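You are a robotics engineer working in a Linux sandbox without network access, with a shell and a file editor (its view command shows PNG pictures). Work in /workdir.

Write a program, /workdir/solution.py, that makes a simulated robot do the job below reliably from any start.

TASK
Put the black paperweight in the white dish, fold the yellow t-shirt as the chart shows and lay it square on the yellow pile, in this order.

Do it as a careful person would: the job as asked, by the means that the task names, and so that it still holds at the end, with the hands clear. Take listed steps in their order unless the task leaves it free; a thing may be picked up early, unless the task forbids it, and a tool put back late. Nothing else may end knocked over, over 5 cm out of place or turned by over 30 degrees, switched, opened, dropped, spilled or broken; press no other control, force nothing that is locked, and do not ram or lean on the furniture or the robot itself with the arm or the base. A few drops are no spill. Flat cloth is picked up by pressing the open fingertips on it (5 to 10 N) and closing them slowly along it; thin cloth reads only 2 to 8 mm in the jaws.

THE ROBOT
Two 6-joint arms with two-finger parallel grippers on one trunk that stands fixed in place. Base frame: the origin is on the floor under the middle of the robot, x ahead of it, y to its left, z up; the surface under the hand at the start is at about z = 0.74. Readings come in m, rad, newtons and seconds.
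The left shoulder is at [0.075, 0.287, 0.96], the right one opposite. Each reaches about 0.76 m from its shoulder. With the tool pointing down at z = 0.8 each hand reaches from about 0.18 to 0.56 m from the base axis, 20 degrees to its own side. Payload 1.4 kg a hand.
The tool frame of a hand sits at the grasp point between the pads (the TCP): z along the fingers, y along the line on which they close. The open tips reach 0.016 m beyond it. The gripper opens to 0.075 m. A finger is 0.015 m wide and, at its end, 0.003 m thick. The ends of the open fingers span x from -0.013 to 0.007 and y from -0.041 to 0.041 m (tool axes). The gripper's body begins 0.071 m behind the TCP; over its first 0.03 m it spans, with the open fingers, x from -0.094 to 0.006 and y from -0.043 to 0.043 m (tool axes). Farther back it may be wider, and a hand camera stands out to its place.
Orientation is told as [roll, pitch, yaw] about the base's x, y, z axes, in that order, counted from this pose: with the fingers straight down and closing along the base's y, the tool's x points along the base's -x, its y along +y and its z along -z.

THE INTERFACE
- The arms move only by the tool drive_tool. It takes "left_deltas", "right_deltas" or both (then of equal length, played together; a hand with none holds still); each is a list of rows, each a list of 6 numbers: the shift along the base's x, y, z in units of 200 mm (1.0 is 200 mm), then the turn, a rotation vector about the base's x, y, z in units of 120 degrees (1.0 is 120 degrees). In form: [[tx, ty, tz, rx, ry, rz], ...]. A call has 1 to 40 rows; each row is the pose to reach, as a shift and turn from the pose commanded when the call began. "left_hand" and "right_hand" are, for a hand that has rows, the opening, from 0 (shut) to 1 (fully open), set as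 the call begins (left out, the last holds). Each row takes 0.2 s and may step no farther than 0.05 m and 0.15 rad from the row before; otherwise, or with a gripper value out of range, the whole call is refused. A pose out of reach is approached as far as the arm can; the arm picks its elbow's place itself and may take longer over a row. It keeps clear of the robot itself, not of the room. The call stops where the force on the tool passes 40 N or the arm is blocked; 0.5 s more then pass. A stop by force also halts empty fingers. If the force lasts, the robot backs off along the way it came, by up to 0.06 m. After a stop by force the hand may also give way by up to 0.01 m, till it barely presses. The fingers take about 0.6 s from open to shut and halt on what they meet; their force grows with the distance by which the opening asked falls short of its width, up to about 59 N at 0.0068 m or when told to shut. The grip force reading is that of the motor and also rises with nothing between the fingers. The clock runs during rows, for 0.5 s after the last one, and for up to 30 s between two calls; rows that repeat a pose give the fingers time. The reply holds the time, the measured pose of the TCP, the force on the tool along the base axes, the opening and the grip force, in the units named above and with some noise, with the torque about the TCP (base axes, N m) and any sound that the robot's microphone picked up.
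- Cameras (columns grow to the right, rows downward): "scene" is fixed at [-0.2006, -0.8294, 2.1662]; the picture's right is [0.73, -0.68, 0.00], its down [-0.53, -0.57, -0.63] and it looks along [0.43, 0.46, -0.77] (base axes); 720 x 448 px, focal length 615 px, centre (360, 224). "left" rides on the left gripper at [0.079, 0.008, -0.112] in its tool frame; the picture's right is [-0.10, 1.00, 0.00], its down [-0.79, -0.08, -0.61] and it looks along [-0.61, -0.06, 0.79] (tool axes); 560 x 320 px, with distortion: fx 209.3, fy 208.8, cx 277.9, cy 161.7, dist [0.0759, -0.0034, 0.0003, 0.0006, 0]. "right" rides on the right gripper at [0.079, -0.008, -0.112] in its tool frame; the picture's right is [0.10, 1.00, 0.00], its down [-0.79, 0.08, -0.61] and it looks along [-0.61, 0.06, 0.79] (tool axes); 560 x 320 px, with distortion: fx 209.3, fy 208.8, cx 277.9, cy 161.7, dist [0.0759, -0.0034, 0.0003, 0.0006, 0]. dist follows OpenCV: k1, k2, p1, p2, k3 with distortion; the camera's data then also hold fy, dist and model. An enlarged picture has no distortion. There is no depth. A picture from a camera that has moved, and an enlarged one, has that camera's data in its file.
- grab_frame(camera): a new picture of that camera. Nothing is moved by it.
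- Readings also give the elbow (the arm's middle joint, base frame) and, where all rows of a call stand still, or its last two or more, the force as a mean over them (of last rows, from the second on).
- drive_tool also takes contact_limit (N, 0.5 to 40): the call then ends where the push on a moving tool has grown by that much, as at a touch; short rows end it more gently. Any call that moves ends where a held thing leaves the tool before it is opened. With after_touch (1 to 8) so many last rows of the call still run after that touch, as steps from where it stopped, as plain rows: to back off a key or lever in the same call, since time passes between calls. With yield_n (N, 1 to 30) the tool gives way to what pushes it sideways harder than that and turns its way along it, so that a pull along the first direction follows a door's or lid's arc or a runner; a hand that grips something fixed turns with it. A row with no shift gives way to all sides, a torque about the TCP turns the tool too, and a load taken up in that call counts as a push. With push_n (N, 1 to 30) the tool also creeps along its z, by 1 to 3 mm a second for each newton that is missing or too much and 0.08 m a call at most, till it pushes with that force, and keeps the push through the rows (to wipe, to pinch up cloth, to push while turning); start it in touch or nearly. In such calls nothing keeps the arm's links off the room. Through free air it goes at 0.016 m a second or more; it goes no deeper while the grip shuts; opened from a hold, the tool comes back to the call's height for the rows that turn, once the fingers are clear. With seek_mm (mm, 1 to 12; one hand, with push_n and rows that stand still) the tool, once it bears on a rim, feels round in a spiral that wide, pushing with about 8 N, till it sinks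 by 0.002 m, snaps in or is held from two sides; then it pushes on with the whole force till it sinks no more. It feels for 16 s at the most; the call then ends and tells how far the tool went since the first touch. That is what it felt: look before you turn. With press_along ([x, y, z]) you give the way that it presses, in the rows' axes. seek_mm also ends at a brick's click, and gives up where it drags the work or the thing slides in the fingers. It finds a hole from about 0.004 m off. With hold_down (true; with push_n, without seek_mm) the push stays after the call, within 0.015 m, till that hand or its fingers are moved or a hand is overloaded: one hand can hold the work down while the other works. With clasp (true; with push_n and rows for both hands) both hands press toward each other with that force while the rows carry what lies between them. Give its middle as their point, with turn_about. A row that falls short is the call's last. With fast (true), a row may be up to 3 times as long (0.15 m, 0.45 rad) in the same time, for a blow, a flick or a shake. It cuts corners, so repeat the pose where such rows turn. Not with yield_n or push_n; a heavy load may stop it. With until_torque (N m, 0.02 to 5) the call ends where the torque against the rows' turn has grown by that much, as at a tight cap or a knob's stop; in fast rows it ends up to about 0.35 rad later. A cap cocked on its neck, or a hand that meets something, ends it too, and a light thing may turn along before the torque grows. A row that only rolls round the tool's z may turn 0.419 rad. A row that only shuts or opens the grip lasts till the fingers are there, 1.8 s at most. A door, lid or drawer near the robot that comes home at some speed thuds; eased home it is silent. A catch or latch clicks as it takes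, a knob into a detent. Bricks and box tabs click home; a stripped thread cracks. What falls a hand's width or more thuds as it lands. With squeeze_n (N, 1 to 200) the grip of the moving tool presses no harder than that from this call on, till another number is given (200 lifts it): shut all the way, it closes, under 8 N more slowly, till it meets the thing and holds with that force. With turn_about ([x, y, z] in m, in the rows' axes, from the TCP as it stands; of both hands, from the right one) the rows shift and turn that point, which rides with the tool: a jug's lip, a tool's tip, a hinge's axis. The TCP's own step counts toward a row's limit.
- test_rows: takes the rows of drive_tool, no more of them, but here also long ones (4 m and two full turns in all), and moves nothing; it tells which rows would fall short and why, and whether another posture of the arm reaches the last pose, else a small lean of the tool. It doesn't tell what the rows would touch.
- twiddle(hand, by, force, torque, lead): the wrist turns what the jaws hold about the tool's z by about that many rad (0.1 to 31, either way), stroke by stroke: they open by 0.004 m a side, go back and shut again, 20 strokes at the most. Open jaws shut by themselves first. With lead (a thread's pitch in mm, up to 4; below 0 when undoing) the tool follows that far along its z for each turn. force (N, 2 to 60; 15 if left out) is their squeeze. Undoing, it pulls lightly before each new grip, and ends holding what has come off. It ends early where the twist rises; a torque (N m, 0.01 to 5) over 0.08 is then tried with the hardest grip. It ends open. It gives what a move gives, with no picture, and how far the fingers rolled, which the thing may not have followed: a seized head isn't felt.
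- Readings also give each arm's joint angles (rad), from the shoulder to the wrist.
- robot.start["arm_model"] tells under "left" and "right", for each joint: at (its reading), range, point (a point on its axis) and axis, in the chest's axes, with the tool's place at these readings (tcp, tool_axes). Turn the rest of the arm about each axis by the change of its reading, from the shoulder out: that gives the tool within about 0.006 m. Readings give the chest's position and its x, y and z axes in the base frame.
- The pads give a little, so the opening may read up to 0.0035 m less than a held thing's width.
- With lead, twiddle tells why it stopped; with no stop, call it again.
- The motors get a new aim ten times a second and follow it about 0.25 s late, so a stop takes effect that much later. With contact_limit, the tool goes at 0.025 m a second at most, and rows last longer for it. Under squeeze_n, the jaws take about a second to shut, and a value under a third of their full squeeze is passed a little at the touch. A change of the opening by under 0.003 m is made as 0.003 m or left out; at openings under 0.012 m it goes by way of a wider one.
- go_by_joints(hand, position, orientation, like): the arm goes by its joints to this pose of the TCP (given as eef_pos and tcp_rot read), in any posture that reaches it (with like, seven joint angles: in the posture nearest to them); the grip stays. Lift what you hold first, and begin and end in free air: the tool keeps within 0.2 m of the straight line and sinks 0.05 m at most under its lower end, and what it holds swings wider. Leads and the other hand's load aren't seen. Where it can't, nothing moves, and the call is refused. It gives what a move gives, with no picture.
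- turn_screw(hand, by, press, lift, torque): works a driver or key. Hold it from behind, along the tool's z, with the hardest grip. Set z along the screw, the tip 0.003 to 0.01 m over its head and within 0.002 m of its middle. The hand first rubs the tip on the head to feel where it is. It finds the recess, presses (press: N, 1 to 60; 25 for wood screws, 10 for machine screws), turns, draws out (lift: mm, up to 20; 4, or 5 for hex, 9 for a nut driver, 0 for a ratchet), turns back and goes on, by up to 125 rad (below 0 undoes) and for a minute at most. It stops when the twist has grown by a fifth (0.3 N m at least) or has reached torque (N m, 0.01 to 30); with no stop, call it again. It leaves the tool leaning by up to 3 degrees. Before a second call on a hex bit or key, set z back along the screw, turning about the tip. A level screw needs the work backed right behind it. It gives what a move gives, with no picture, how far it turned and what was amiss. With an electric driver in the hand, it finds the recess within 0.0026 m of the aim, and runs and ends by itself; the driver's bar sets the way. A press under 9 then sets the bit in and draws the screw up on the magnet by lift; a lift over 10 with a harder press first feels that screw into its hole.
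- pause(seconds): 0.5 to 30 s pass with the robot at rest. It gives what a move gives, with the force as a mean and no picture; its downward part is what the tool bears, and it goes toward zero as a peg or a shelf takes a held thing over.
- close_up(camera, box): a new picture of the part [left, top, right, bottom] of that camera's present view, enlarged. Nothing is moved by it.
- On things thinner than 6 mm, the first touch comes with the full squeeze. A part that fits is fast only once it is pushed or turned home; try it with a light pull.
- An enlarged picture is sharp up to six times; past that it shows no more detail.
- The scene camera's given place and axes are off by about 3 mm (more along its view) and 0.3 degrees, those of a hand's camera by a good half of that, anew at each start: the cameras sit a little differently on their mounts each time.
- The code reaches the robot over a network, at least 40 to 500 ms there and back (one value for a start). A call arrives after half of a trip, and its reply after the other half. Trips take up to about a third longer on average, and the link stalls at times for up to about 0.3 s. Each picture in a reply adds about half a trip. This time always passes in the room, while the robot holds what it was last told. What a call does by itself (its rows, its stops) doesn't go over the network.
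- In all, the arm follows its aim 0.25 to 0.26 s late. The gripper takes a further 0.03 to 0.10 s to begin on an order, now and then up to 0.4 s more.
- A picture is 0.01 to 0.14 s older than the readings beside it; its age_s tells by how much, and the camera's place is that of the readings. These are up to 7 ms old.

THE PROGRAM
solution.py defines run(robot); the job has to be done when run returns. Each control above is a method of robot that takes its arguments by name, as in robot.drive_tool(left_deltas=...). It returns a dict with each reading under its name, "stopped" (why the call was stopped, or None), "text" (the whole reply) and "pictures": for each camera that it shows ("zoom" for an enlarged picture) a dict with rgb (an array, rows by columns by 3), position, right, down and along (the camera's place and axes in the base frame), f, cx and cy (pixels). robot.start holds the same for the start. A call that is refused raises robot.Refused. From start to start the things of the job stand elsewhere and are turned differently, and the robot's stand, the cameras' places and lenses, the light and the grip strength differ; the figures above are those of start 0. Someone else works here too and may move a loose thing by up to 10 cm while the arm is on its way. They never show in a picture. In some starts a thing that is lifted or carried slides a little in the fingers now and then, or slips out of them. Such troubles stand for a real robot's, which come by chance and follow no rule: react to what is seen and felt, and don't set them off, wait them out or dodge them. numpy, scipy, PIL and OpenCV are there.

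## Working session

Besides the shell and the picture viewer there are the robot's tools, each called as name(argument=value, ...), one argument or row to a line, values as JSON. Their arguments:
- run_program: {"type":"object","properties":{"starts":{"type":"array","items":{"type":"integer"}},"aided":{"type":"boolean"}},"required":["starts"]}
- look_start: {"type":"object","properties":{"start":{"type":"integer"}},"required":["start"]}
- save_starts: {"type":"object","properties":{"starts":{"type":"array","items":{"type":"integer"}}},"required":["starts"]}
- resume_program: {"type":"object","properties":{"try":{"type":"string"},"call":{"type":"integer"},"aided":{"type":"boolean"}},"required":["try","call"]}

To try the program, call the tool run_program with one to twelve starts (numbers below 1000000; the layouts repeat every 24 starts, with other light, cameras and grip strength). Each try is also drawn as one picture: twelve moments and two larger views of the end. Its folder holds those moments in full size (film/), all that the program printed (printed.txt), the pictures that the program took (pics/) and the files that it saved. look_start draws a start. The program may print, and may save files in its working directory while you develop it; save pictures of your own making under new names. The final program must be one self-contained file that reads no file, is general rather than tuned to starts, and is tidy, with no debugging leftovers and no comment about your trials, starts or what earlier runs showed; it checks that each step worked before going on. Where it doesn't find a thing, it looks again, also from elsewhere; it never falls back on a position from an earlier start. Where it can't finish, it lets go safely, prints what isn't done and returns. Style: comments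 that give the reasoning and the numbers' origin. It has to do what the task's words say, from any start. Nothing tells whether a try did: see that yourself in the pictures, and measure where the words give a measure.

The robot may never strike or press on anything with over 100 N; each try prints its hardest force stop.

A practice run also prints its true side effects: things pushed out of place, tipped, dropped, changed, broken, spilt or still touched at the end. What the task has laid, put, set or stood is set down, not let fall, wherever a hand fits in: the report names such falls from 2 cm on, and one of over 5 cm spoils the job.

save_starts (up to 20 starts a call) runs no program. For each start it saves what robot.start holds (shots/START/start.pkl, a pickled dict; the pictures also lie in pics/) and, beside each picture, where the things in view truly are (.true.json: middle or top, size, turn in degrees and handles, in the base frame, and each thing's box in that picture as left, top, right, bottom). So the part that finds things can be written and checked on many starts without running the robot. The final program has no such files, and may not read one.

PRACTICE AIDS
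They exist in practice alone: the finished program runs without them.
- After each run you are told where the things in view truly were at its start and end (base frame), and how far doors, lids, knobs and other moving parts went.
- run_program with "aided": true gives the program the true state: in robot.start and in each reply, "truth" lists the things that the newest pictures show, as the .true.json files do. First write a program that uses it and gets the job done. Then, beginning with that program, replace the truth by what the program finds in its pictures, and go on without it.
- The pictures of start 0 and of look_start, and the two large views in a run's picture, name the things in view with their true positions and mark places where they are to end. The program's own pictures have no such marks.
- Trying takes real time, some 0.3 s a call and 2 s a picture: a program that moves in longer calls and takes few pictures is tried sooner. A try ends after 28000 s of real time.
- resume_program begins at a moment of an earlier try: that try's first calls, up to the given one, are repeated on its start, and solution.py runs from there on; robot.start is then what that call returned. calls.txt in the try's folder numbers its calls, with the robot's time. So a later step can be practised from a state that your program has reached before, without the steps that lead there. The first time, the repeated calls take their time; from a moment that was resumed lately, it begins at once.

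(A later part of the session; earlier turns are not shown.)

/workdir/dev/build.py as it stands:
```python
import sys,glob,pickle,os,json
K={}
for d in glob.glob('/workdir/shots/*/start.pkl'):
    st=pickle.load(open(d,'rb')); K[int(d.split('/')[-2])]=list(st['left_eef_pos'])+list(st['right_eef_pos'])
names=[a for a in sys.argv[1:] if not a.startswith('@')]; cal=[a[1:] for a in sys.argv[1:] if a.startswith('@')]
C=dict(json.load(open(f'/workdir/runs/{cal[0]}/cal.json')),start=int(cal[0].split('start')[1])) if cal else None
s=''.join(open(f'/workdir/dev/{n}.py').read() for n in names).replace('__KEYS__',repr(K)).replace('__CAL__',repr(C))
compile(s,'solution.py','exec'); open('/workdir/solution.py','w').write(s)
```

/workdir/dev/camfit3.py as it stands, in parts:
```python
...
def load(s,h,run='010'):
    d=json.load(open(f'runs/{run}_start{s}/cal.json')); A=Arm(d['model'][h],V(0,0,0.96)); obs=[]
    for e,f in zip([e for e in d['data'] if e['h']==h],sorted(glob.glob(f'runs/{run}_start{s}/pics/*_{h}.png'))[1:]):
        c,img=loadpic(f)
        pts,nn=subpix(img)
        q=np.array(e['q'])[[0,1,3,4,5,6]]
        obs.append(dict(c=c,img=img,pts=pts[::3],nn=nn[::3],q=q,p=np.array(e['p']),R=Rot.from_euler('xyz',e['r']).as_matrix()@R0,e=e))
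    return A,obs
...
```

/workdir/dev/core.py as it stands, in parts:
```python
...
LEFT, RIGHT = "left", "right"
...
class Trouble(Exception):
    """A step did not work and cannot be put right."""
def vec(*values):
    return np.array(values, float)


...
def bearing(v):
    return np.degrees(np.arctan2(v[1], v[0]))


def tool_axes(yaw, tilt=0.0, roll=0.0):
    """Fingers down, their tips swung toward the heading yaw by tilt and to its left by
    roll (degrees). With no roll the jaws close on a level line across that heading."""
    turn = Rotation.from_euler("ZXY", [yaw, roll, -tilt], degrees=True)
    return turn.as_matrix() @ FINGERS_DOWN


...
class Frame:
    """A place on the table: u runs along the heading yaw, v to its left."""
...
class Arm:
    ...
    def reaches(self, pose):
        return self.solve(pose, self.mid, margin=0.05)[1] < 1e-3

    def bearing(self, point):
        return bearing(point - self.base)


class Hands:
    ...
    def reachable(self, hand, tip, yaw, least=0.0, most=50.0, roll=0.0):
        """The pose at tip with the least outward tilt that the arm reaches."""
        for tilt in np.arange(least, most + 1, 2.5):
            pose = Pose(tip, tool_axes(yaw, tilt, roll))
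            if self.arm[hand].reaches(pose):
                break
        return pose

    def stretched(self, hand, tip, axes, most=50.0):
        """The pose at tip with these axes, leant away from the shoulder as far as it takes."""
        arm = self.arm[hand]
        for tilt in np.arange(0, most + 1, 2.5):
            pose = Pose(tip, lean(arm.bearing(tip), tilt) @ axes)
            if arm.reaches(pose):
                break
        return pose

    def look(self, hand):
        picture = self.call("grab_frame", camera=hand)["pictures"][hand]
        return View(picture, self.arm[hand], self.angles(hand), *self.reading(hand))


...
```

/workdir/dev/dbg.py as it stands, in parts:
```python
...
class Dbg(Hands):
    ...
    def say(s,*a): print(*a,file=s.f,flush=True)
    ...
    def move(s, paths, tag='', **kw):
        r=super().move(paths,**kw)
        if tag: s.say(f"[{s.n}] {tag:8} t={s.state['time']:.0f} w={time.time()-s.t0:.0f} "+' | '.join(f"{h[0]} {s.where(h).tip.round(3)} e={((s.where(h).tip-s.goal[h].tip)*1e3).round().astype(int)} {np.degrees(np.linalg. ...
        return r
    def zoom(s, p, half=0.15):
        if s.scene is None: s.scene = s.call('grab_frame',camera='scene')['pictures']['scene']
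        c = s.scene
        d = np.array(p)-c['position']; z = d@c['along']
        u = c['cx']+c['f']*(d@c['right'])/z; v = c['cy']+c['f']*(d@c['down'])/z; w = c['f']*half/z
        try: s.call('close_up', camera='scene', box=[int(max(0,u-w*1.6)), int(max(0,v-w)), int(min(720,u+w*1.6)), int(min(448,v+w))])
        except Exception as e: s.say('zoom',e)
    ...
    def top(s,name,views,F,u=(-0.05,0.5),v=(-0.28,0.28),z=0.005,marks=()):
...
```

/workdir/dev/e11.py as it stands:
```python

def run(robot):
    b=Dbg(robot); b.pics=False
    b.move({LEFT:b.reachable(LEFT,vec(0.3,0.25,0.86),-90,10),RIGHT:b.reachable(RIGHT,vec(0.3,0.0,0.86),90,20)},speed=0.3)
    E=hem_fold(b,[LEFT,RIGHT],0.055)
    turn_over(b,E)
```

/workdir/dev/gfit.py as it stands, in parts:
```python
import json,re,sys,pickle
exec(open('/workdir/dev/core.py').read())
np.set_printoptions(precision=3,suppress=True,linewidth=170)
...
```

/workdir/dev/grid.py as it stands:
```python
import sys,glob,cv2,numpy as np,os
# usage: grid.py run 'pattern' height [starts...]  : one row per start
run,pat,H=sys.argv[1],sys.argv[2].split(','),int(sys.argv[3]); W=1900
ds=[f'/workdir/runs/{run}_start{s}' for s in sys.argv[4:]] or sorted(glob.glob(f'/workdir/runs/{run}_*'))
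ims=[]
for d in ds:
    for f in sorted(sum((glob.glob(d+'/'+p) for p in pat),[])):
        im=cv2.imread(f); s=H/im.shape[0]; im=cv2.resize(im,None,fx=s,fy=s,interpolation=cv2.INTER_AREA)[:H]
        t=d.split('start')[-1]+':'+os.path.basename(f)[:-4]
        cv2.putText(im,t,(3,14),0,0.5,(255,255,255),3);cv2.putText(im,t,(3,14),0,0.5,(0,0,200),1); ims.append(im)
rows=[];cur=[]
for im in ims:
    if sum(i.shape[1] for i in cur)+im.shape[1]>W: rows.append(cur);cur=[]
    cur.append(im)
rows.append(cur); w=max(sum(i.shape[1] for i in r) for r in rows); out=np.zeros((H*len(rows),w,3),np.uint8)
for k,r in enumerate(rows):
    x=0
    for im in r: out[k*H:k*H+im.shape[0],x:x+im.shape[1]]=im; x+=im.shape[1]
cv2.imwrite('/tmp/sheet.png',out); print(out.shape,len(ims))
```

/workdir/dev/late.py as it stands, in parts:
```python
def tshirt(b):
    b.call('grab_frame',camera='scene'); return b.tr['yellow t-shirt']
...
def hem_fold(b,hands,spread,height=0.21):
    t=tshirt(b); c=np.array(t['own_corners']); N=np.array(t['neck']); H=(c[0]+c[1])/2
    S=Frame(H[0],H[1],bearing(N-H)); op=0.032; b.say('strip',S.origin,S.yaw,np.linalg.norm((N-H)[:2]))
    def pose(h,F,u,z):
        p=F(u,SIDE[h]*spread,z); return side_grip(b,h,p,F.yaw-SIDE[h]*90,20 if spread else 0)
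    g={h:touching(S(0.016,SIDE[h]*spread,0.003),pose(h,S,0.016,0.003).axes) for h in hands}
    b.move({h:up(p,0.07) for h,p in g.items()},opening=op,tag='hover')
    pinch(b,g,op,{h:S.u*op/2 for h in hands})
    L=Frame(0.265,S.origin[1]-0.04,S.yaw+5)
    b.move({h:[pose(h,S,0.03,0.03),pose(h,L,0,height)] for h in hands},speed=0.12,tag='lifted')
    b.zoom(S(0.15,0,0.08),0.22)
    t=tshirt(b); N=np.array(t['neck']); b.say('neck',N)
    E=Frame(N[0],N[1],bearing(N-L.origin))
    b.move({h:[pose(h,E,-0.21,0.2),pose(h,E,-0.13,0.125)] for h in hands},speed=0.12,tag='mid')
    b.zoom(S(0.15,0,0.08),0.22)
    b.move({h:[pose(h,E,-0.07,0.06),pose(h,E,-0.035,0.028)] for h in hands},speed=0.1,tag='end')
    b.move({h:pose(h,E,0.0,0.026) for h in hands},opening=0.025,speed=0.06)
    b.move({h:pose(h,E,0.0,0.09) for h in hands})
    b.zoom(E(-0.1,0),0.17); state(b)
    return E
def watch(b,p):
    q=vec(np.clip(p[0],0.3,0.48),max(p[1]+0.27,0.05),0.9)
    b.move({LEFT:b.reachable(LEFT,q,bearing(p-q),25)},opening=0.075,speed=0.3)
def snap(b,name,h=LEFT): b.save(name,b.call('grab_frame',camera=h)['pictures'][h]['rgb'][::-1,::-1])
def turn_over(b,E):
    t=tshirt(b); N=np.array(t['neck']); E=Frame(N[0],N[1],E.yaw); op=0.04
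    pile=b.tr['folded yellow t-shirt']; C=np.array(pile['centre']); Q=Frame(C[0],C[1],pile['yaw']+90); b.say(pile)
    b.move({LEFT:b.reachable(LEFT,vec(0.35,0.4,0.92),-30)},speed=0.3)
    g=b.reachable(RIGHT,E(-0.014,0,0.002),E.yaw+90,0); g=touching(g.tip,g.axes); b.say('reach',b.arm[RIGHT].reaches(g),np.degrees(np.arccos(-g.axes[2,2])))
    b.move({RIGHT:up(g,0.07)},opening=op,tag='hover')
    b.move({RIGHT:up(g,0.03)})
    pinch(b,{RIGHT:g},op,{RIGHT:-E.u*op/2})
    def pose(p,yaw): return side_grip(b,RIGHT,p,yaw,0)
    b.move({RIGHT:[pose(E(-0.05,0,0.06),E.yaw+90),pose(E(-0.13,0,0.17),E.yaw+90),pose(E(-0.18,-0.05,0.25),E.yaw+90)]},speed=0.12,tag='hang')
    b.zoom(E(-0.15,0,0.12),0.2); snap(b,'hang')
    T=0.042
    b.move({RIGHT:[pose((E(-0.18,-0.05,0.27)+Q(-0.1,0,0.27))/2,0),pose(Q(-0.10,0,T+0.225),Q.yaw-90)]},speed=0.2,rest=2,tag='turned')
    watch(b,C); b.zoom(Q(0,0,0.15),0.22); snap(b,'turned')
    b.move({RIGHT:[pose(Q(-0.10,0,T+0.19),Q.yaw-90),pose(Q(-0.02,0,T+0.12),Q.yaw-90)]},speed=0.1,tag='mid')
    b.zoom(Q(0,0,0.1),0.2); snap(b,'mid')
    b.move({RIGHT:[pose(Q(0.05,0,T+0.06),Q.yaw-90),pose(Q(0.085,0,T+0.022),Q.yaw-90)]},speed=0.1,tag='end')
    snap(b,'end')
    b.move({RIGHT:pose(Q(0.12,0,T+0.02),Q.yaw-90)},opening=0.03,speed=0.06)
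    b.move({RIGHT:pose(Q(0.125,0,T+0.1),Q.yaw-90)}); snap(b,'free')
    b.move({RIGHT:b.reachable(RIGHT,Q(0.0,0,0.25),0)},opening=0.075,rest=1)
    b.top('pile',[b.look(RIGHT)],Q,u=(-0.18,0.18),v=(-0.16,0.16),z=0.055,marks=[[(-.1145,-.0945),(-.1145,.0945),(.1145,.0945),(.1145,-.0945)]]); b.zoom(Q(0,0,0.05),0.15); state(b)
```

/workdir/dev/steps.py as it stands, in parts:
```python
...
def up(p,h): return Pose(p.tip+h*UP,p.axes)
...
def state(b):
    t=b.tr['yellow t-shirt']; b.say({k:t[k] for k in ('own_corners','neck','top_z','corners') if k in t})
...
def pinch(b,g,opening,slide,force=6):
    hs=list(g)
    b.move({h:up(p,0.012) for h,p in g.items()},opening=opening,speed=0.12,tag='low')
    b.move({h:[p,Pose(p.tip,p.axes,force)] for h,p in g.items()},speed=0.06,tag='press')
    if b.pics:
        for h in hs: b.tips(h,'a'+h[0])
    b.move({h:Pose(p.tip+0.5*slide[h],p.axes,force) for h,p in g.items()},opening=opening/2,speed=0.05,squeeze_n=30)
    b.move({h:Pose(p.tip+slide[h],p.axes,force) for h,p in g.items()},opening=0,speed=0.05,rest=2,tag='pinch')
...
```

```bash
cd /workdir && cat > dev/an12.py <<'E'
import json,re,glob,collections,numpy as np,sys
D=[r for f in glob.glob(f'runs/{sys.argv[1]}_*/col.json') for r in json.load(open(f))]
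for r in D:
    r['why']=[(h,int(i),('arm' if 'other arm' in w else 'body' if 'body' in w else w[:25]),float(s)) for h,i,w,s in re.findall(r'(left|right) hand would fall short: row [^(]*\(row (\d+): ([^;]*); short by ([\d.]+)',r['text'])]
print(len(D),collections.Counter(w[:3] for r in D for w in r['why']).most_common(14))
def table(d,y,a,ea,b,eb):
    A=np.array([r[a] for r in d]);B=np.array([r[b] for r in d]);y=np.array(y,float)
    print('  rows',a,ea,'cols',b,eb)
    for lo,hi in zip(ea,ea[1:]): print('   ',lo,' '.join(f"{y[(A>=lo)&(A<hi)&(B>=l)&(B<h)].mean():.2f}" if ((A>=lo)&(A<hi)&(B>=l)&(B<h)).any() else ' -- ' for l,h in zip(eb,eb[1:])))
X=[.185,.2,.215,.23,.245,.26,.28]
for h in ('left','right'):
    k=h[0]
    d=[r for r in D if r[k+'roll']==0]
    print(h,'unreachable'); table(d,[r[k+'miss']>0.003 for r in d],'x',X,k+'yaw',[75,85,95,105,115,125,135])
    d=[r for r in D if r[k+'miss']<0.003 and not any(w[2]=='arm' or w[1]==1 for w in r['why'])]
    for name,dd in (('roll0',[r for r in d if r[k+'roll']==0]),('roll>10',[r for r in d if r[k+'roll']>10])):
        y=[any(w[0]==h and w[2]=='body' for w in r['why']) for r in dd]
        print(h,'body',name,len(dd)); table(dd,y,'x',X,k+'yaw',[75,85,95,105,115,125,135])
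    table(d,[any(w[0]==h and w[2]=='body' for w in r['why']) for r in d],'x',X,k+'tilt',[22,30,38,47])
d=[r for r in D if max(r['lmiss'],r['rmiss'])<0.003]
for r in d: r['mt']=(r['ltilt']+r['rtilt'])/2; r['my']=(r['lyaw']+r['ryaw'])/2
y=[any(w[2]=='arm' for w in r['why']) for r in d]
print('arm'); table(d,y,'sp',[.045,.05,.055,.06,.065,.075],'mt',[22,28,32,36,40,47])
E
python3 dev/an12.py 018
```

```text
2504 [(('left', 2, 'body'), 491), (('right', 2, 'body'), 483), (('left', 2, 'arm'), 36), (('right', 2, 'arm'), 21), (('left', 1, 'arm'), 20), (('right', 1, 'arm'), 8)]
left unreachable
  rows x [0.185, 0.2, 0.215, 0.23, 0.245, 0.26, 0.28] cols lyaw [75, 85, 95, 105, 115, 125, 135]
    0.185 0.17 0.06 0.00 0.03 0.20 0.45
    0.2 0.07 0.00 0.00 0.06 0.13 0.29
    0.215 0.00 0.00 0.03 0.03 0.13 0.48
    0.23 0.00 0.00 0.00 0.00 0.13 0.41
    0.245 0.00 0.00 0.03 0.05 0.20 0.45
    0.26 0.00 0.00 0.00 0.09 0.24 0.44
left body roll0 1111
  rows x [0.185, 0.2, 0.215, 0.23, 0.245, 0.26, 0.28] cols lyaw [75, 85, 95, 105, 115, 125, 135]
    0.185 1.00 0.93 0.96 1.00 1.00 1.00
    0.2 0.50 0.29 0.44 0.56 0.90 0.95
    0.215 0.06 0.05 0.03 0.23 0.41 0.64
    0.23 0.00 0.00 0.00 0.00 0.07 0.13
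    0.245 0.00 0.00 0.00 0.00 0.00 0.00
    0.26 0.00 0.00 0.00 0.00 0.00 0.00
left body roll>10 557
  rows x [0.185, 0.2, 0.215, 0.23, 0.245, 0.26, 0.28] cols lyaw [75, 85, 95, 105, 115, 125, 135]
    0.185 0.38 0.31 0.10 0.15 0.44 0.83
    0.2 0.00 0.00 0.00 0.00 0.06 0.25
    0.215 0.00 0.00 0.00 0.00 0.00 0.07
    0.23 0.00 0.00 0.00 0.00 0.00 0.00
    0.245 0.00 0.00 0.00 0.00 0.00 0.00
    0.26 0.00 0.00 0.00 0.00 0.00 0.00
  rows x [0.185, 0.2, 0.215, 0.23, 0.245, 0.26, 0.28] cols ltilt [22, 30, 38, 47]
    0.185 0.82 0.79 0.75
    0.2 0.52 0.35 0.28
    0.215 0.20 0.09 0.06
    0.23 0.04 0.00 0.00
    0.245 0.00 0.00 0.00
    0.26 0.00 0.00 0.00
right unreachable
  rows x [0.185, 0.2, 0.215, 0.23, 0.245, 0.26, 0.28] cols ryaw [75, 85, 95, 105, 115, 125, 135]
    0.185 0.00 0.00 0.00 0.00 0.00 0.00
    0.2 0.00 0.00 0.00 0.00 0.00 0.00
    0.215 0.00 0.00 0.00 0.00 0.00 0.00
    0.23 0.00 0.00 0.00 0.00 0.00 0.00
    0.245 0.00 0.00 0.00 0.00 0.00 0.00
    0.26 0.00 0.00 0.00 0.00 0.00 0.00
right body roll0 1225
  rows x [0.185, 0.2, 0.215, 0.23, 0.245, 0.26, 0.28] cols ryaw [75, 85, 95, 105, 115, 125, 135]
    0.185 0.90 0.83 0.96 0.85 0.91 0.97
    0.2 0.45 0.40 0.44 0.74 0.76 0.85
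    0.215 0.10 0.03 0.07 0.18 0.34 0.38
    0.23 0.00 0.00 0.00 0.09 0.14 0.04
    0.245 0.00 0.00 0.00 0.00 0.00 0.00
    0.26 0.00 0.00 0.00 0.00 0.00 0.00
right body roll>10 598
  rows x [0.185, 0.2, 0.215, 0.23, 0.245, 0.26, 0.28] cols ryaw [75, 85, 95, 105, 115, 125, 135]
    0.185 0.59 0.22 0.22 0.18 0.58 0.41
    0.2 0.00 0.00 0.00 0.00 0.24 0.21
    0.215 0.00 0.00 0.00 0.00 0.00 0.00
    0.23 0.00 0.00 0.00 0.00 0.00 0.00
    0.245 0.00 0.00 0.00 0.00 0.00 0.00
    0.26 0.00 0.00 0.00 0.00 0.00 0.00
  rows x [0.185, 0.2, 0.215, 0.23, 0.245, 0.26, 0.28] cols rtilt [22, 30, 38, 47]
    0.185 0.80 0.73 0.67
    0.2 0.46 0.48 0.28
    0.215 0.24 0.09 0.03
    0.23 0.06 0.01 0.00
    0.245 0.00 0.00 0.00
    0.26 0.00 0.00 0.00
arm
  rows sp [0.045, 0.05, 0.055, 0.06, 0.065, 0.075] cols mt [22, 28, 32, 36, 40, 47]
    0.045 0.24 0.06 0.01 0.02 0.00
    0.05 0.27 0.02 0.01 0.00 0.00
    0.055 0.17 0.03 0.00 0.00 0.00
    0.06 0.10 0.00 0.00 0.00 0.00
    0.065 0.03 0.02 0.00 0.00 0.00
```

```bash
cd /workdir && python3 - <<'E'
import re
s=open('dev/core.py').read()
s=s.replace('''            if self.arm[hand].reaches(pose):
                break
        return pose
''','''            if self.arm[hand].reaches(pose):
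                return pose
        raise Trouble(f"the {hand} hand does not reach {tip.round(2)}")
''').replace('''            if arm.reaches(pose):
                break
        return pose
''','''            if arm.reaches(pose):
                return pose
        raise Trouble(f"the {hand} hand does not reach {tip.round(2)}")
''')
open('dev/core.py','w').write(s)
s=open('dev/late.py').read()
s=s.replace("20 if spread else 0","35 if spread else 0").replace("L=Frame(0.265,S.origin[1]-0.04,S.yaw+5)","L=Frame(0.25,S.origin[1]-0.11,S.yaw+15)")
s=s.replace("[pose(h,S,0.03,0.03),pose(h,L,0,height)]","[pose(h,S,0.03,0.03),pose(h,Frame(0.26,S.origin[1]-0.09,S.yaw+10),0,0.12),pose(h,L,0,height)]")
s=s.replace("g=b.reachable(RIGHT,E(-0.014,0,0.002),E.yaw+90,0)","g=b.stretched(RIGHT,E(-0.014,0,0.002),tool_axes(E.yaw+90))")
open('dev/late.py','w').write(s)
s=open('dev/e11.py').read().replace("-90,10)","-90,35)").replace("90,20)","90,35)")
open('dev/e11.py','w').write(s)
E
python3 dev/build.py core dbg steps late e11 @016_start24
```

```text
(no output)
```

resume_program(
  try="016_start24",
  call=72,
  aided=true,
)

```text
start 24: the program ran to its end; ended at 185 s after 46 calls; force stops 0; side effects: none; picture: runs/019_start24/film.png
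truly, at the start (base frame, m): black paperweight middle [0.394, -0.251, 0.794], turned -94.0 degrees; tee dish top [0.63, -0.291, 0.744], turned -110.0 degrees; yellow t-shirt middle [0.498, 0.137, 0.742], its own corners (two of the hem, then the upper outer ends) [[0.277, -0.042, 0.742], [0.257, 0.29, 0.742], [0.598, 0.396, 0.743], [0.627, -0.108, 0.743]], the middle of its top edge [0.701, 0.149, 0.742], 100% lying open; folded yellow t-shirt middle [0.411, -0.255, 0.771], turned -92.0 degrees; folded yellow t-shirt middle [0.41, -0.254, 0.75], turned -95.0 degrees; white dish middle [0.63, -0.291, 0.748], turned -110.0 degrees
truly, at the end (base frame, m): black paperweight middle [0.623, -0.287, 0.756], turned -101.0 degrees; tee dish top [0.63, -0.291, 0.744], turned -110.0 degrees; yellow t-shirt middle [0.425, 0.076, 0.753], its own corners (two of the hem, then the upper outer ends) [[0.532, 0.085, 0.749], [0.504, 0.117, 0.747], [0.471, 0.025, 0.754], [0.453, 0.128, 0.747]], the middle of its top edge [0.534, 0.105, 0.742], 26% lying open; folded yellow t-shirt middle [0.388, -0.254, 0.771], turned -93.0 degrees; folded yellow t-shirt middle [0.4, -0.254, 0.75], turned -95.0 degrees; white dish middle [0.63, -0.291, 0.748], turned -110.0 degrees
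```

```bash
cd /workdir && cat runs/019_start24/log.txt | cut -c1-250; python3 - <<'E'
import cv2,glob,numpy as np
fs=sorted(glob.glob('/workdir/runs/019_start24/pics/*zoom.png'))
ims=[cv2.resize(cv2.imread(f),(630,394)) for f in fs][:6]
cv2.imwrite('/tmp/sheet.png',np.vstack([np.hstack(ims[:3]),np.hstack(ims[3:6])]))
E
```

```text
strip [0.2725 0.149  0.74  ] -0.9698480056278 0.4135592460579258
[5] hover    t=123 w=9 l [0.287 0.198 0.816] e=[-3  0 -2] 1d F=[1 1 2] o=40.1 | r [0.285 0.098 0.816] e=[-2 -3 -1] 1d F=[-2 -2  1] o=32.3
[6] low      t=124 w=14 l [0.278 0.199 0.757] e=[-11   2  -2] 2d F=[1 1 2] o=32.3 | r [0.283 0.094 0.755] e=[-5 -7 -5] 2d F=[0 1 1] o=32.3
[7] press    t=126 w=26 l [0.284 0.199 0.748] e=[-6  2  0] 1d F=[ 0  1 12] o=32.0 | r [0.287 0.099 0.749] e=[-1 -1  2] 0d F=[ 1 -1 10] o=32.3
[9] pinch    t=129 w=50 l [0.298 0.198 0.748] e=[-7  1  0] 2d F=[-2  1 12] o=3.1 | r [0.296 0.104 0.749] e=[-8  4  2] 2d F=[-3 -3  8] o=2.7
[10] lifted   t=132 w=68 l [0.241 0.088 0.954] e=[ 5 -4  4] 2d F=[ 0  0 -2] o=2.7 | r [ 0.267 -0.011  0.951] e=[3 3 1] 1d F=[ 0  1 -1] o=2.7
neck [0.525 0.113 0.742]
[14] mid      t=135 w=87 l [0.381 0.133 0.861] e=[-4  1 -4] 1d F=[-3  0  0] o=2.7 | r [0.412 0.026 0.862] e=[-2  0 -3] 1d F=[-4 -2 -1] o=2.7
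[16] end      t=138 w=104 l [0.472 0.157 0.766] e=[-5  0 -2] 0d F=[-3  0  0] o=2.7 | r [0.501 0.053 0.768] e=[-5  2  0] 1d F=[-7 -2  0] o=2.7
{'own_corners': [[0.535, 0.093, 0.757], [0.505, 0.129, 0.749], [0.476, 0.033, 0.754], [0.453, 0.133, 0.747]], 'neck': [0.536, 0.116, 0.742], 'top_z': 0.785, 'corners': [[0.365, -0.024, 0.761], [0.557, 0.037, 0.742], [0.503, 0.197, 0.75], [0.31, 0.131
{'name': 'folded yellow t-shirt', 'centre': [0.388, -0.254, 0.771], 'size': [0.189, 0.229, 0.021], 'yaw': -93.0, 'tilt': 0, 'foot_top_z': [0.761, 0.782]}
reach True 27.5
[22] hover    t=146 w=126 r [0.504 0.107 0.783] e=[-16 -13 -31] 5d F=[-2 -3 -1] o=39.8
[24] low      t=148 w=137 r [0.52 0.12 0.76] e=[0 0 4] 0d F=[0 0 2] o=39.8
[25] press    t=149 w=144 r [0.519 0.122 0.754] e=[-1  2 10] 1d F=[ 0  0 12] o=39.4
[27] pinch    t=152 w=162 r [0.507 0.117 0.746] e=[6 2 2] 2d F=[3 4 6] o=0.0
[28] hang     t=156 w=174 r [0.374 0.025 0.991] e=[-1  4  1] 1d F=[2 3 1] o=0.0
[32] turned   t=167 w=188 r [ 0.287 -0.249  1.009] e=[-1  0  2] 1d F=[2 1 1] o=0.0
[36] mid      t=173 w=195 r [ 0.363 -0.252  0.898] e=[-5  1 -4] 1d F=[-1  1 -1] o=0.0
[39] end      t=176 w=200 r [ 0.47  -0.26   0.801] e=[-3 -1 -3] 1d F=[-4  1  0] o=0.0
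{'own_corners': [[0.532, 0.085, 0.749], [0.504, 0.117, 0.747], [0.471, 0.025, 0.754], [0.453, 0.128, 0.747]], 'neck': [0.534, 0.105, 0.742], 'top_z': 0.784, 'corners': [[0.356, -0.025, 0.761], [0.553, 0.027, 0.743], [0.508, 0.187, 0.75], [0.31, 0.133
```

View /tmp/sheet.png

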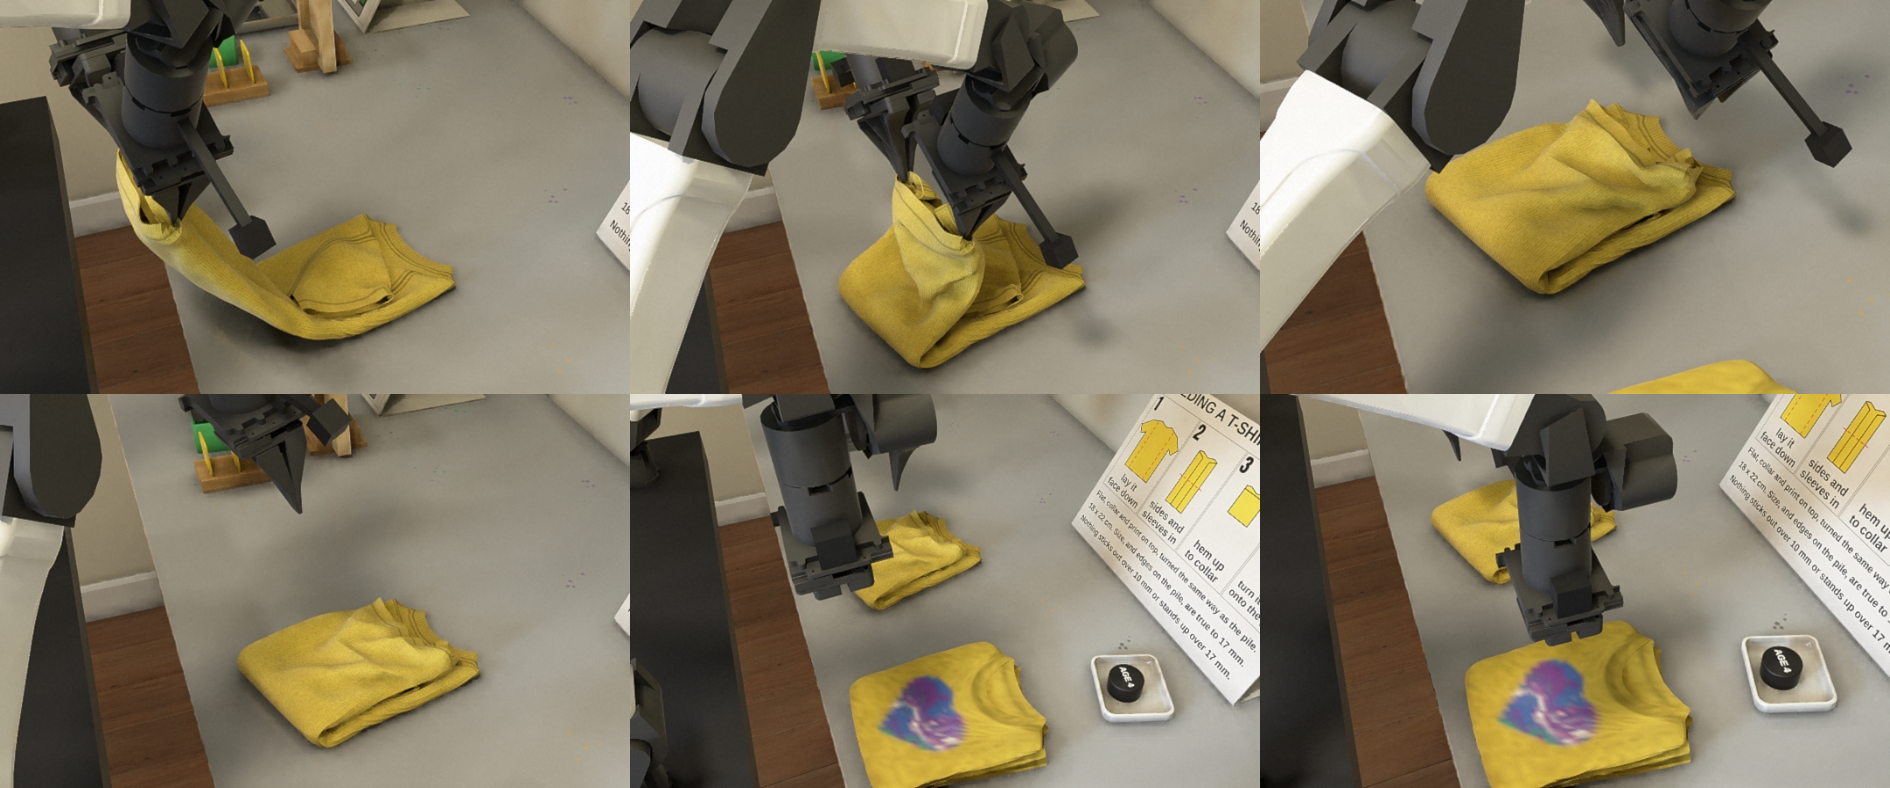

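```bash
cd /workdir && ls runs/019_start24/pics/ runs/016_start24/*.png | tr '\n' ' '; python3 - <<'E'
import cv2,glob,numpy as np
fs=sorted(glob.glob('/workdir/runs/019_start24/pics/*zoom.png'))
a=cv2.imread(fs[2]); print(a.shape)
t=cv2.imread(sorted(glob.glob('/workdir/runs/016_start24/*top.png'))[-1]); print(t.shape)
a=cv2.resize(a[60:400,60:560],None,fx=2,fy=2,interpolation=cv2.INTER_CUBIC); t=cv2.resize(t,None,fx=680/t.shape[0],fy=680/t.shape[0])
cv2.imwrite('/tmp/sheet.png',np.hstack([a,t[:680]]))
E
```

```text
runs/016_start24/022_hover.png runs/016_start24/025_al.png runs/016_start24/033_hover.png runs/016_start24/036_al.png runs/016_start24/046_half.png runs/016_start24/048_hover.png runs/016_start24/051_al.png runs/016_start24/059_hover.png runs/016_start24/062_al.png runs/016_start24/072_top.png runs/016_start24/film.png  runs/019_start24/pics/: 091_left.json 091_left.png 095_scene.json 095_scene.png 103_scene.json 103_scene.png 104_zoom.json 104_zoom.png 105_scene.json 105_scene.png 107_zoom.json 107_zoom.png 112_zoom.json 112_zoom.png 113_scene.json 113_scene.png 123_zoom.json 123_zoom.png 124_left.json 124_left.png 129_zoom.json 129_zoom.png 130_left.json 130_left.png 132_zoom.json 132_zoom.png 133_left.json 133_left.png 136_left.json 136_left.png 139_left.json 139_left.png 141_right.json 141_right.png 142_zoom.json 142_zoom.png (448, 720, 3)
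(550, 640, 3)
```

View /tmp/sheet.png

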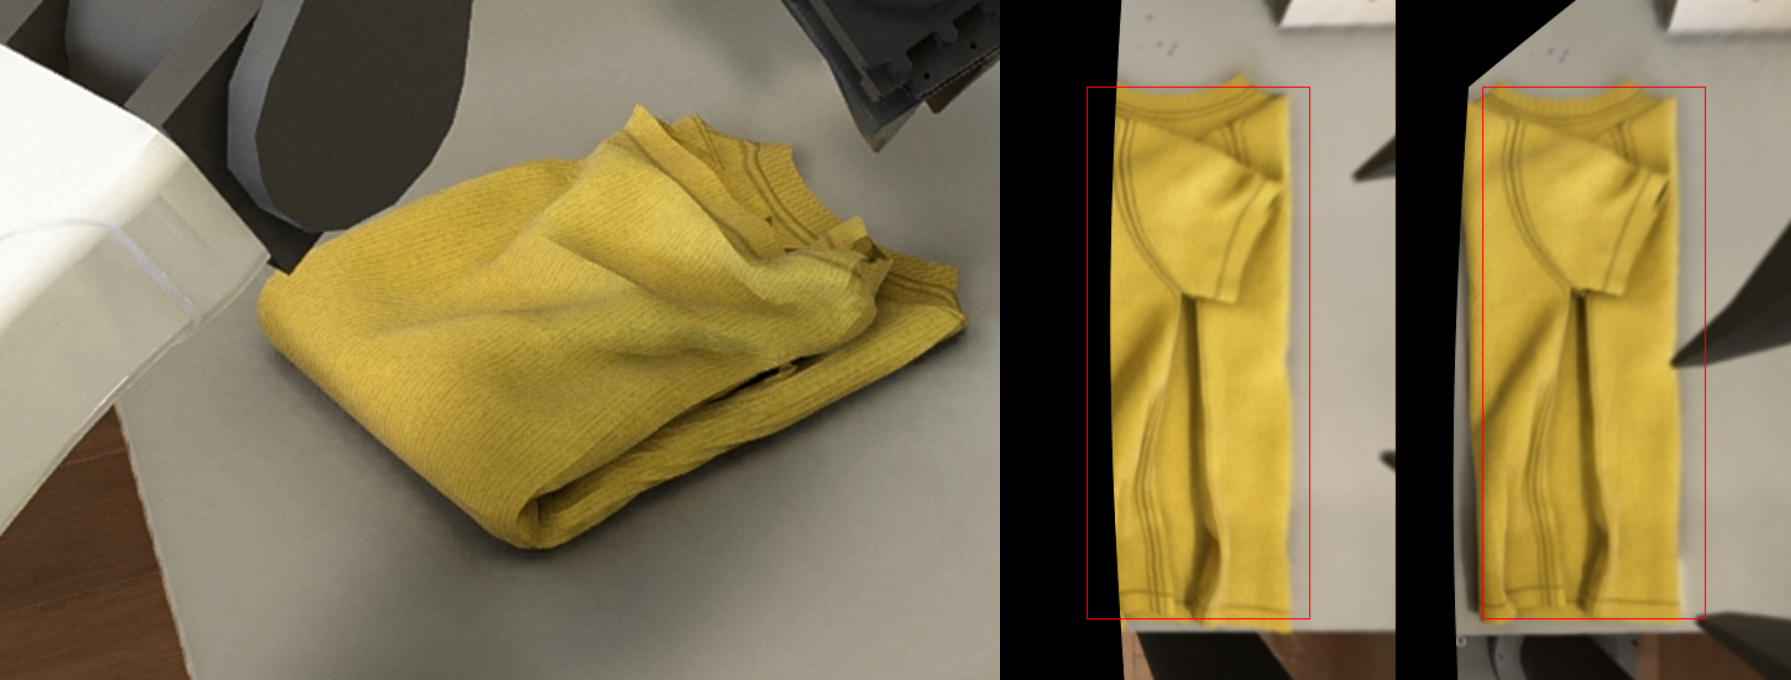

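```bash
cd /workdir && python3 dev/grid.py 016 '*hover.png,*half.png' 460 24 7 && grep -E "refit|pinch|^S " runs/016_start24/log.txt | cut -c1-150
```

```text
(1380, 1873, 3) 10
hem left refit 1.0 [-0.0023  0.0007] 0.3
[27] pinch    t=48 w=104 l [ 0.332 -0.014  0.743] e=[ 0 -6  2] 1d F=[ 2 -4  6] o=3.1
sleeve 0.03 left refit 0.75 [-0.0644  0.0115] -13.9
[38] pinch    t=62 w=279 l [ 0.549 -0.079  0.747] e=[-6 -7  2] 2d F=[-3  1  8] o=2.4
S [0.2638 0.1244 0.74  ] -0.8274577947876982 0.2515991471215352
hem left refit 1.0 [-0.0041  0.016 ] 3.1
[53] pinch    t=88 w=432 l [0.319 0.283 0.741] e=[-4  8  0] 2d F=[-3  2  7] o=2.0
sleeve 0.02 left refit 0.49 [-0.0493 -0.0076] 16.9
[64] pinch    t=103 w=526 l [0.555 0.345 0.741] e=[-7  5  0] 2d F=[4 2 9] o=1.7
```

View /tmp/sheet.png

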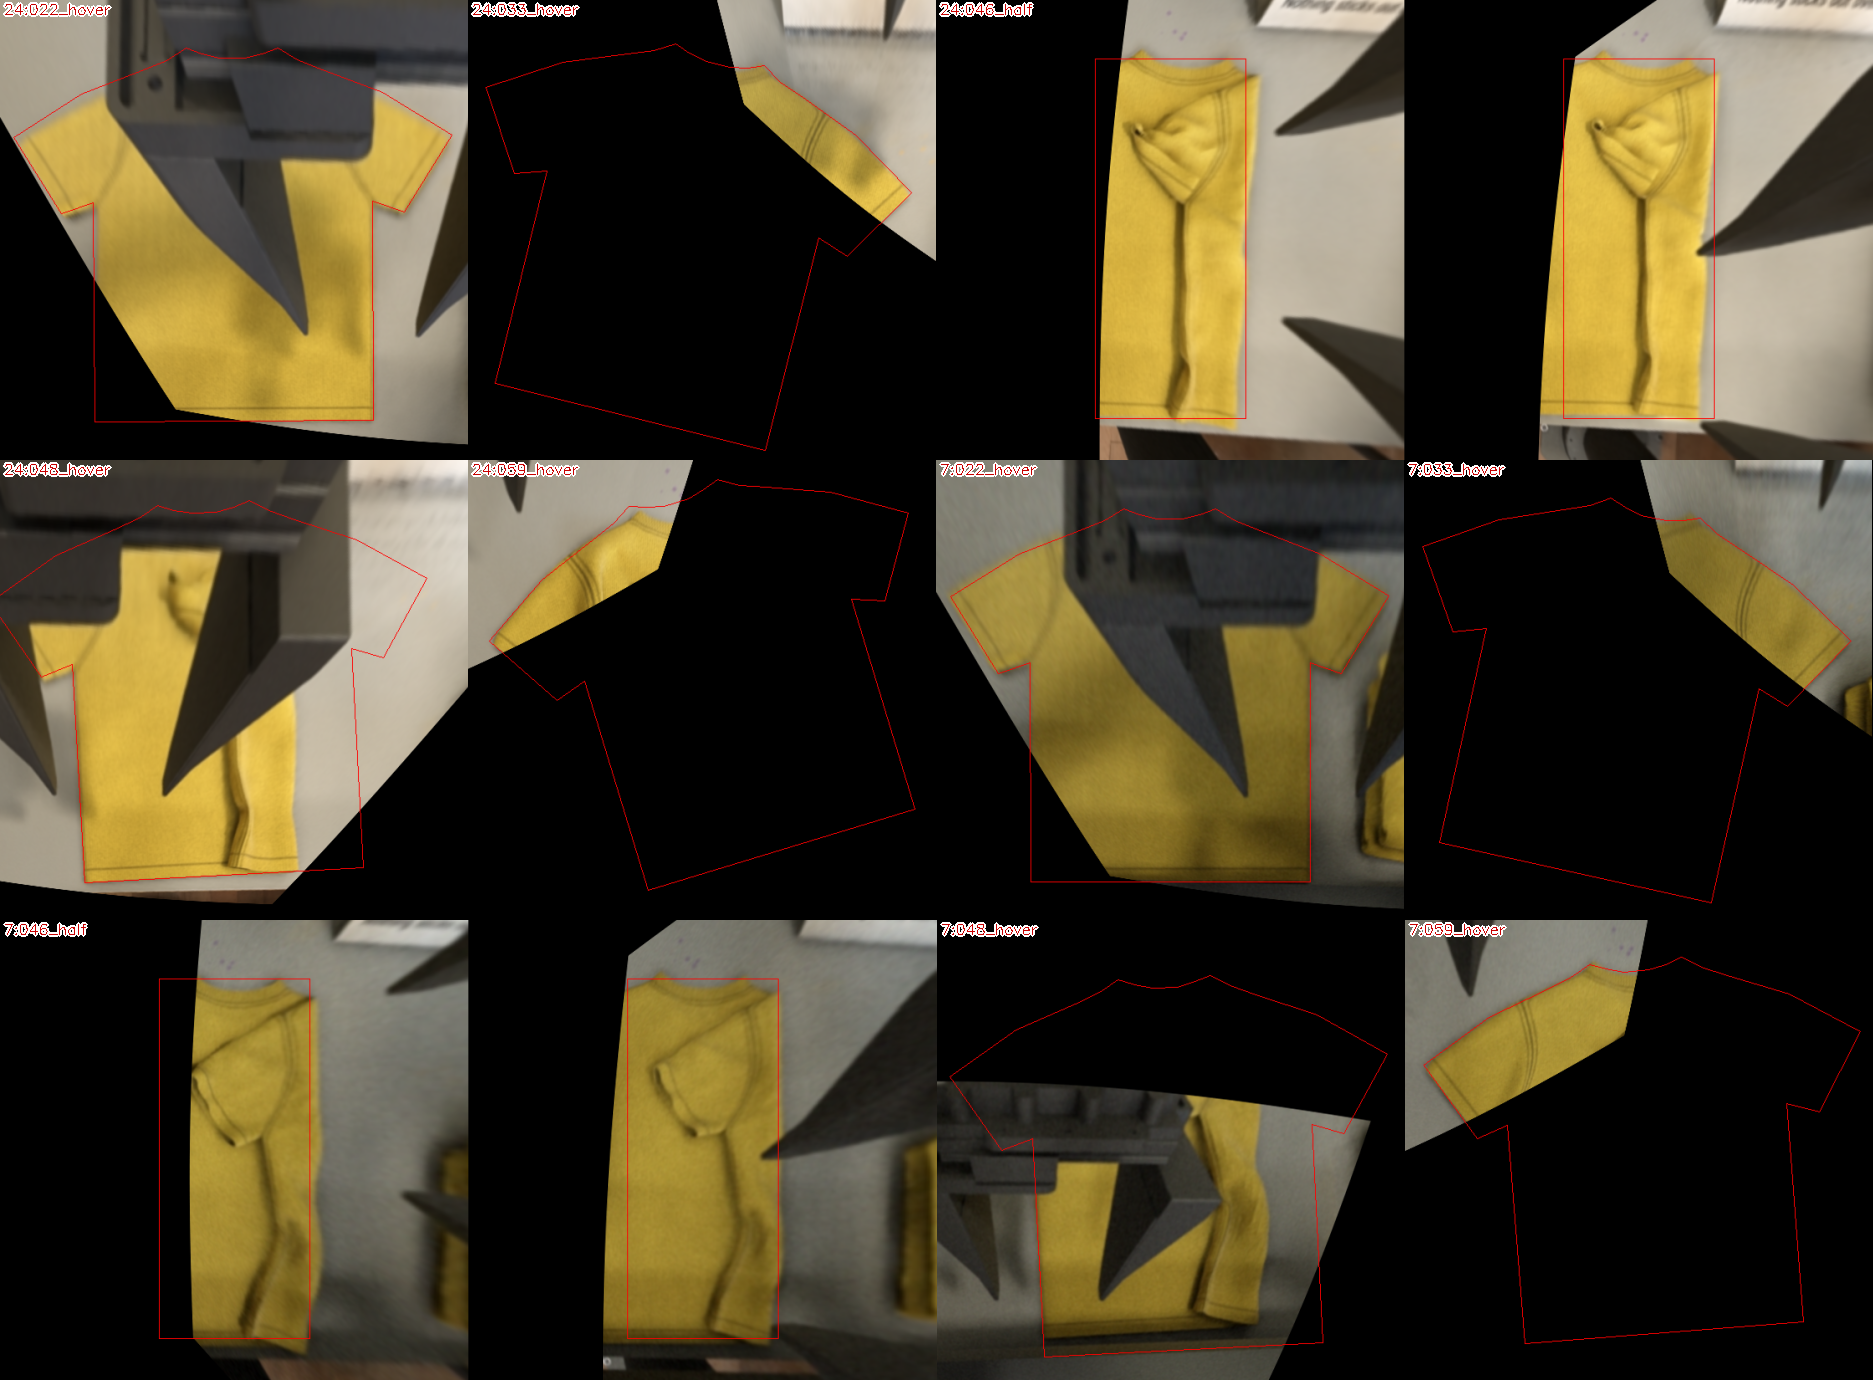

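```bash
cd /workdir && sed -n '88,95p' runs/019_start24/calls.txt; cp runs/016_start24/cal.json runs/019_start24/; cat >> dev/late.py <<'E'
def package_frame(b):
    t=tshirt(b); c=np.array(t['corners']); N=np.array(t['neck']); d=np.linalg.norm((c-N)[:,:2],axis=1); o=np.argsort(d)
    near=c[o[2:]].mean(0); far=c[o[:2]].mean(0); return Frame(near[0],near[1],bearing(far-near))
def pile_frame(b):
    pile=b.tr['folded yellow t-shirt']; C=np.array(pile['centre']); return Frame(C[0],C[1],pile['yaw']+90)
def final_look(b,Q):
    b.move({RIGHT:b.reachable(RIGHT,Q(0.03,0,0.22),0)},opening=0.075,rest=1)
    b.top('pile',[b.look(RIGHT)],Q,u=(-0.18,0.18),v=(-0.16,0.16),z=0.065,marks=[[(-.1145,-.0945),(-.1145,.0945),(.1145,.0945),(.1145,-.0945)]])
    b.move({RIGHT:b.reachable(RIGHT,vec(0.4,0.02,0.9),30),LEFT:b.reachable(LEFT,vec(0.35,0.35,0.92),-30)},speed=0.3); b.zoom(Q(0,0,0.05),0.12); state(b)
def turn_fold(b,op=0.045,centre=0.016,roll=0,force=6):
    F=package_frame(b); Q=pile_frame(b); b.say('F',F.origin,F.yaw,'Q',Q.origin,Q.yaw)
    b.move({LEFT:b.reachable(LEFT,vec(0.35,0.4,0.92),-30),RIGHT:b.stretched(RIGHT,F(centre,0,0.1),tool_axes(F.yaw+90))},speed=0.3,opening=op)
    g=b.stretched(RIGHT,F(centre,0,0.003),tool_axes(F.yaw+90))
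    b.move({RIGHT:up(g,0.04)})
    pinch(b,{RIGHT:g},op,{RIGHT:F.u*op/2},force)
    def pose(p,yaw,roll=0): return b.stretched(RIGHT,p,tool_axes(yaw,0,roll))
    b.move({RIGHT:[pose(F(0.06,0,0.06),F.yaw+90),pose(F(0.1,0,0.16),F.yaw+90),pose(F(0.12,-0.03,0.27),F.yaw+90)]},speed=0.12,tag='hang')
    b.zoom(F(0.1,0,0.15),0.2)
    T=0.042
    b.move({RIGHT:[pose((F(0.12,-0.03,0.29)+Q(0.1,0,0.29))/2,0),pose(Q(0.11,0,T+0.24),Q.yaw-90)]},speed=0.2,rest=2,tag='turned')
    watch(b,Q.origin); b.zoom(Q(0,0,0.15),0.22); snap(b,'turned')
    b.move({RIGHT:[pose(Q(0.06,0,T+0.19),Q.yaw-90),pose(Q(-0.01,0,T+0.12),Q.yaw-90)]},speed=0.1,tag='mid')
    b.zoom(Q(0,0,0.1),0.2); snap(b,'mid')
    b.move({RIGHT:[pose(Q(-0.06,0,T+0.06),Q.yaw-90,-roll/2),pose(Q(-0.085,0,T+0.025),Q.yaw-90,-roll)]},speed=0.1,tag='end')
    snap(b,'end')
    b.move({RIGHT:pose(Q(-0.11,0,T+0.023),Q.yaw-90,-roll)},opening=0.04,speed=0.06)
    b.move({RIGHT:pose(Q(-0.11,0,T+0.1),Q.yaw-90,-roll)}); snap(b,'free')
    final_look(b,Q)
E
cat > dev/e13.py <<'E'

def run(robot):
    b=Dbg(robot); b.pics=False
    turn_fold(b)
E
python3 dev/build.py core dbg steps late e13 @019_start24
```

```text
88 137.6 s drive_tool
89 139.1 s drive_tool
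90 140.4 s drive_tool
91 140.5 s close_up
92 140.8 s grab_frame
93 143.7 s drive_tool
94 145.7 s drive_tool
95 146.8 s drive_tool
```

resume_program(
  try="019_start24",
  call=92,
  aided=true,
)

```text
start 24: the program ran to its end; ended at 187 s after 29 calls; force stops 0; side effects: none; picture: runs/020_start24/film.png
truly, at the start (base frame, m): black paperweight middle [0.394, -0.251, 0.794], turned -94.0 degrees; tee dish top [0.63, -0.291, 0.744], turned -110.0 degrees; yellow t-shirt middle [0.498, 0.137, 0.742], its own corners (two of the hem, then the upper outer ends) [[0.277, -0.042, 0.742], [0.257, 0.29, 0.742], [0.598, 0.396, 0.743], [0.627, -0.108, 0.743]], the middle of its top edge [0.701, 0.149, 0.742], 100% lying open; folded yellow t-shirt middle [0.411, -0.255, 0.771], turned -92.0 degrees; folded yellow t-shirt middle [0.41, -0.254, 0.75], turned -95.0 degrees; white dish middle [0.63, -0.291, 0.748], turned -110.0 degrees
truly, at the end (base frame, m): black paperweight middle [0.623, -0.287, 0.756], turned -101.0 degrees; tee dish top [0.63, -0.291, 0.744], turned -110.0 degrees; yellow t-shirt middle [0.364, -0.248, 0.803], its own corners (two of the hem, then the upper outer ends) [[0.427, -0.227, 0.783], [0.409, -0.294, 0.792], [0.384, -0.183, 0.807], [0.437, -0.269, 0.8]], the middle of its top edge [0.489, -0.252, 0.783], 26% lying open; cup divider middle [0.359, 0.58, 0.778], turned -90.0 degrees; cup divider middle [0.399, 0.58, 0.778], turned -90.0 degrees; cup divider middle [0.439, 0.58, 0.778], turned -90.0 degrees; divider block middle [0.4, 0.58, 0.75], turned -90.0 degrees; folded yellow t-shirt middle [0.388, -0.254, 0.771], turned -93.0 degrees; folded yellow t-shirt middle [0.4, -0.254, 0.75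], turned -95.0 degrees; blank panel middle [0.56, 0.64, 0.818], turned -90.0 degrees; split cup middle [0.4, 0.695, 0.764], turned -98.0 degrees; panel rest middle [0.56, 0.64, 0.757], turned -90.0 degrees; white dish middle [0.63, -0.291, 0.748], turned -110.0 degrees
```

```bash
cd /workdir && cat runs/020_start24/log.txt | cut -c1-300; cat > dev/sh.py <<'E'
import cv2,glob,numpy as np,sys
# usage: sh.py rundir height pat1,pat2 [slice]
d='/workdir/runs/'+sys.argv[1]; H=int(sys.argv[2]); fs=sum((sorted(glob.glob(d+'/'+p)) for p in sys.argv[3].split(',')),[])
if len(sys.argv)>4: fs=eval('fs['+sys.argv[4]+']')
rows=[[]]
for f in fs:
    im=cv2.imread(f); im=cv2.resize(im,(im.shape[1]*H//im.shape[0],H),interpolation=cv2.INTER_AREA if H<im.shape[0] else cv2.INTER_CUBIC)
    cv2.putText(im,f.split('/')[-1][:-4],(3,14),0,0.5,(0,0,220),1)
    if sum(i.shape[1] for i in rows[-1])+im.shape[1]>1700: rows.append([])
    rows[-1].append(im)
rows=[np.hstack(r) for r in rows]; w=max(r.shape[1] for r in rows)
cv2.imwrite('/tmp/sheet.png',np.vstack([np.pad(r,((0,0),(0,w-r.shape[1]),(0,0))) for r in rows]))
E
python3 dev/sh.py 020_start24 320 'pics/*zoom.png,0*.png'
```

```text
F [0.3375 0.0535 0.74  ] 18.25617942015774 Q [ 0.388 -0.254  0.74 ] -3.0
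[6] low      t=148 w=15 r [0.35  0.056 0.755] e=[-3 -2  0] 0d F=[0 0 1] o=44.9
[7] press    t=149 w=26 r [0.351 0.058 0.747] e=[-2 -1  4] 0d F=[0 0 8] o=44.5
[9] pinch    t=152 w=47 r [0.364 0.062 0.746] e=[-10  -3   3] 2d F=[-2 -1 10] o=5.4
[10] hang     t=156 w=70 r [0.459 0.063 0.987] e=[ -2   0 -23] 3d F=[-1 -3 -3] o=5.4
[14] turned   t=166 w=143 r [ 0.497 -0.261  1.018] e=[-1 -1 -4] 1d F=[-6  0 -4] o=4.4
[18] mid      t=172 w=187 r [ 0.374 -0.255  0.9  ] e=[-4 -2 -2] 1d F=[ 3 -1  0] o=4.4
[21] end      t=175 w=208 r [ 0.303 -0.252  0.808] e=[ 0 -2  1] 0d F=[ 0 -1  2] o=4.4
{'own_corners': [[0.427, -0.227, 0.783], [0.409, -0.294, 0.792], [0.384, -0.183, 0.807], [0.437, -0.269, 0.8]], 'neck': [0.489, -0.252, 0.783], 'top_z': 0.846, 'corners': [[0.273, -0.332, 0.807], [0.495, -0.317, 0.803], [0.491, -0.165, 0.786], [0.276, -0.185, 0.816]]}
```

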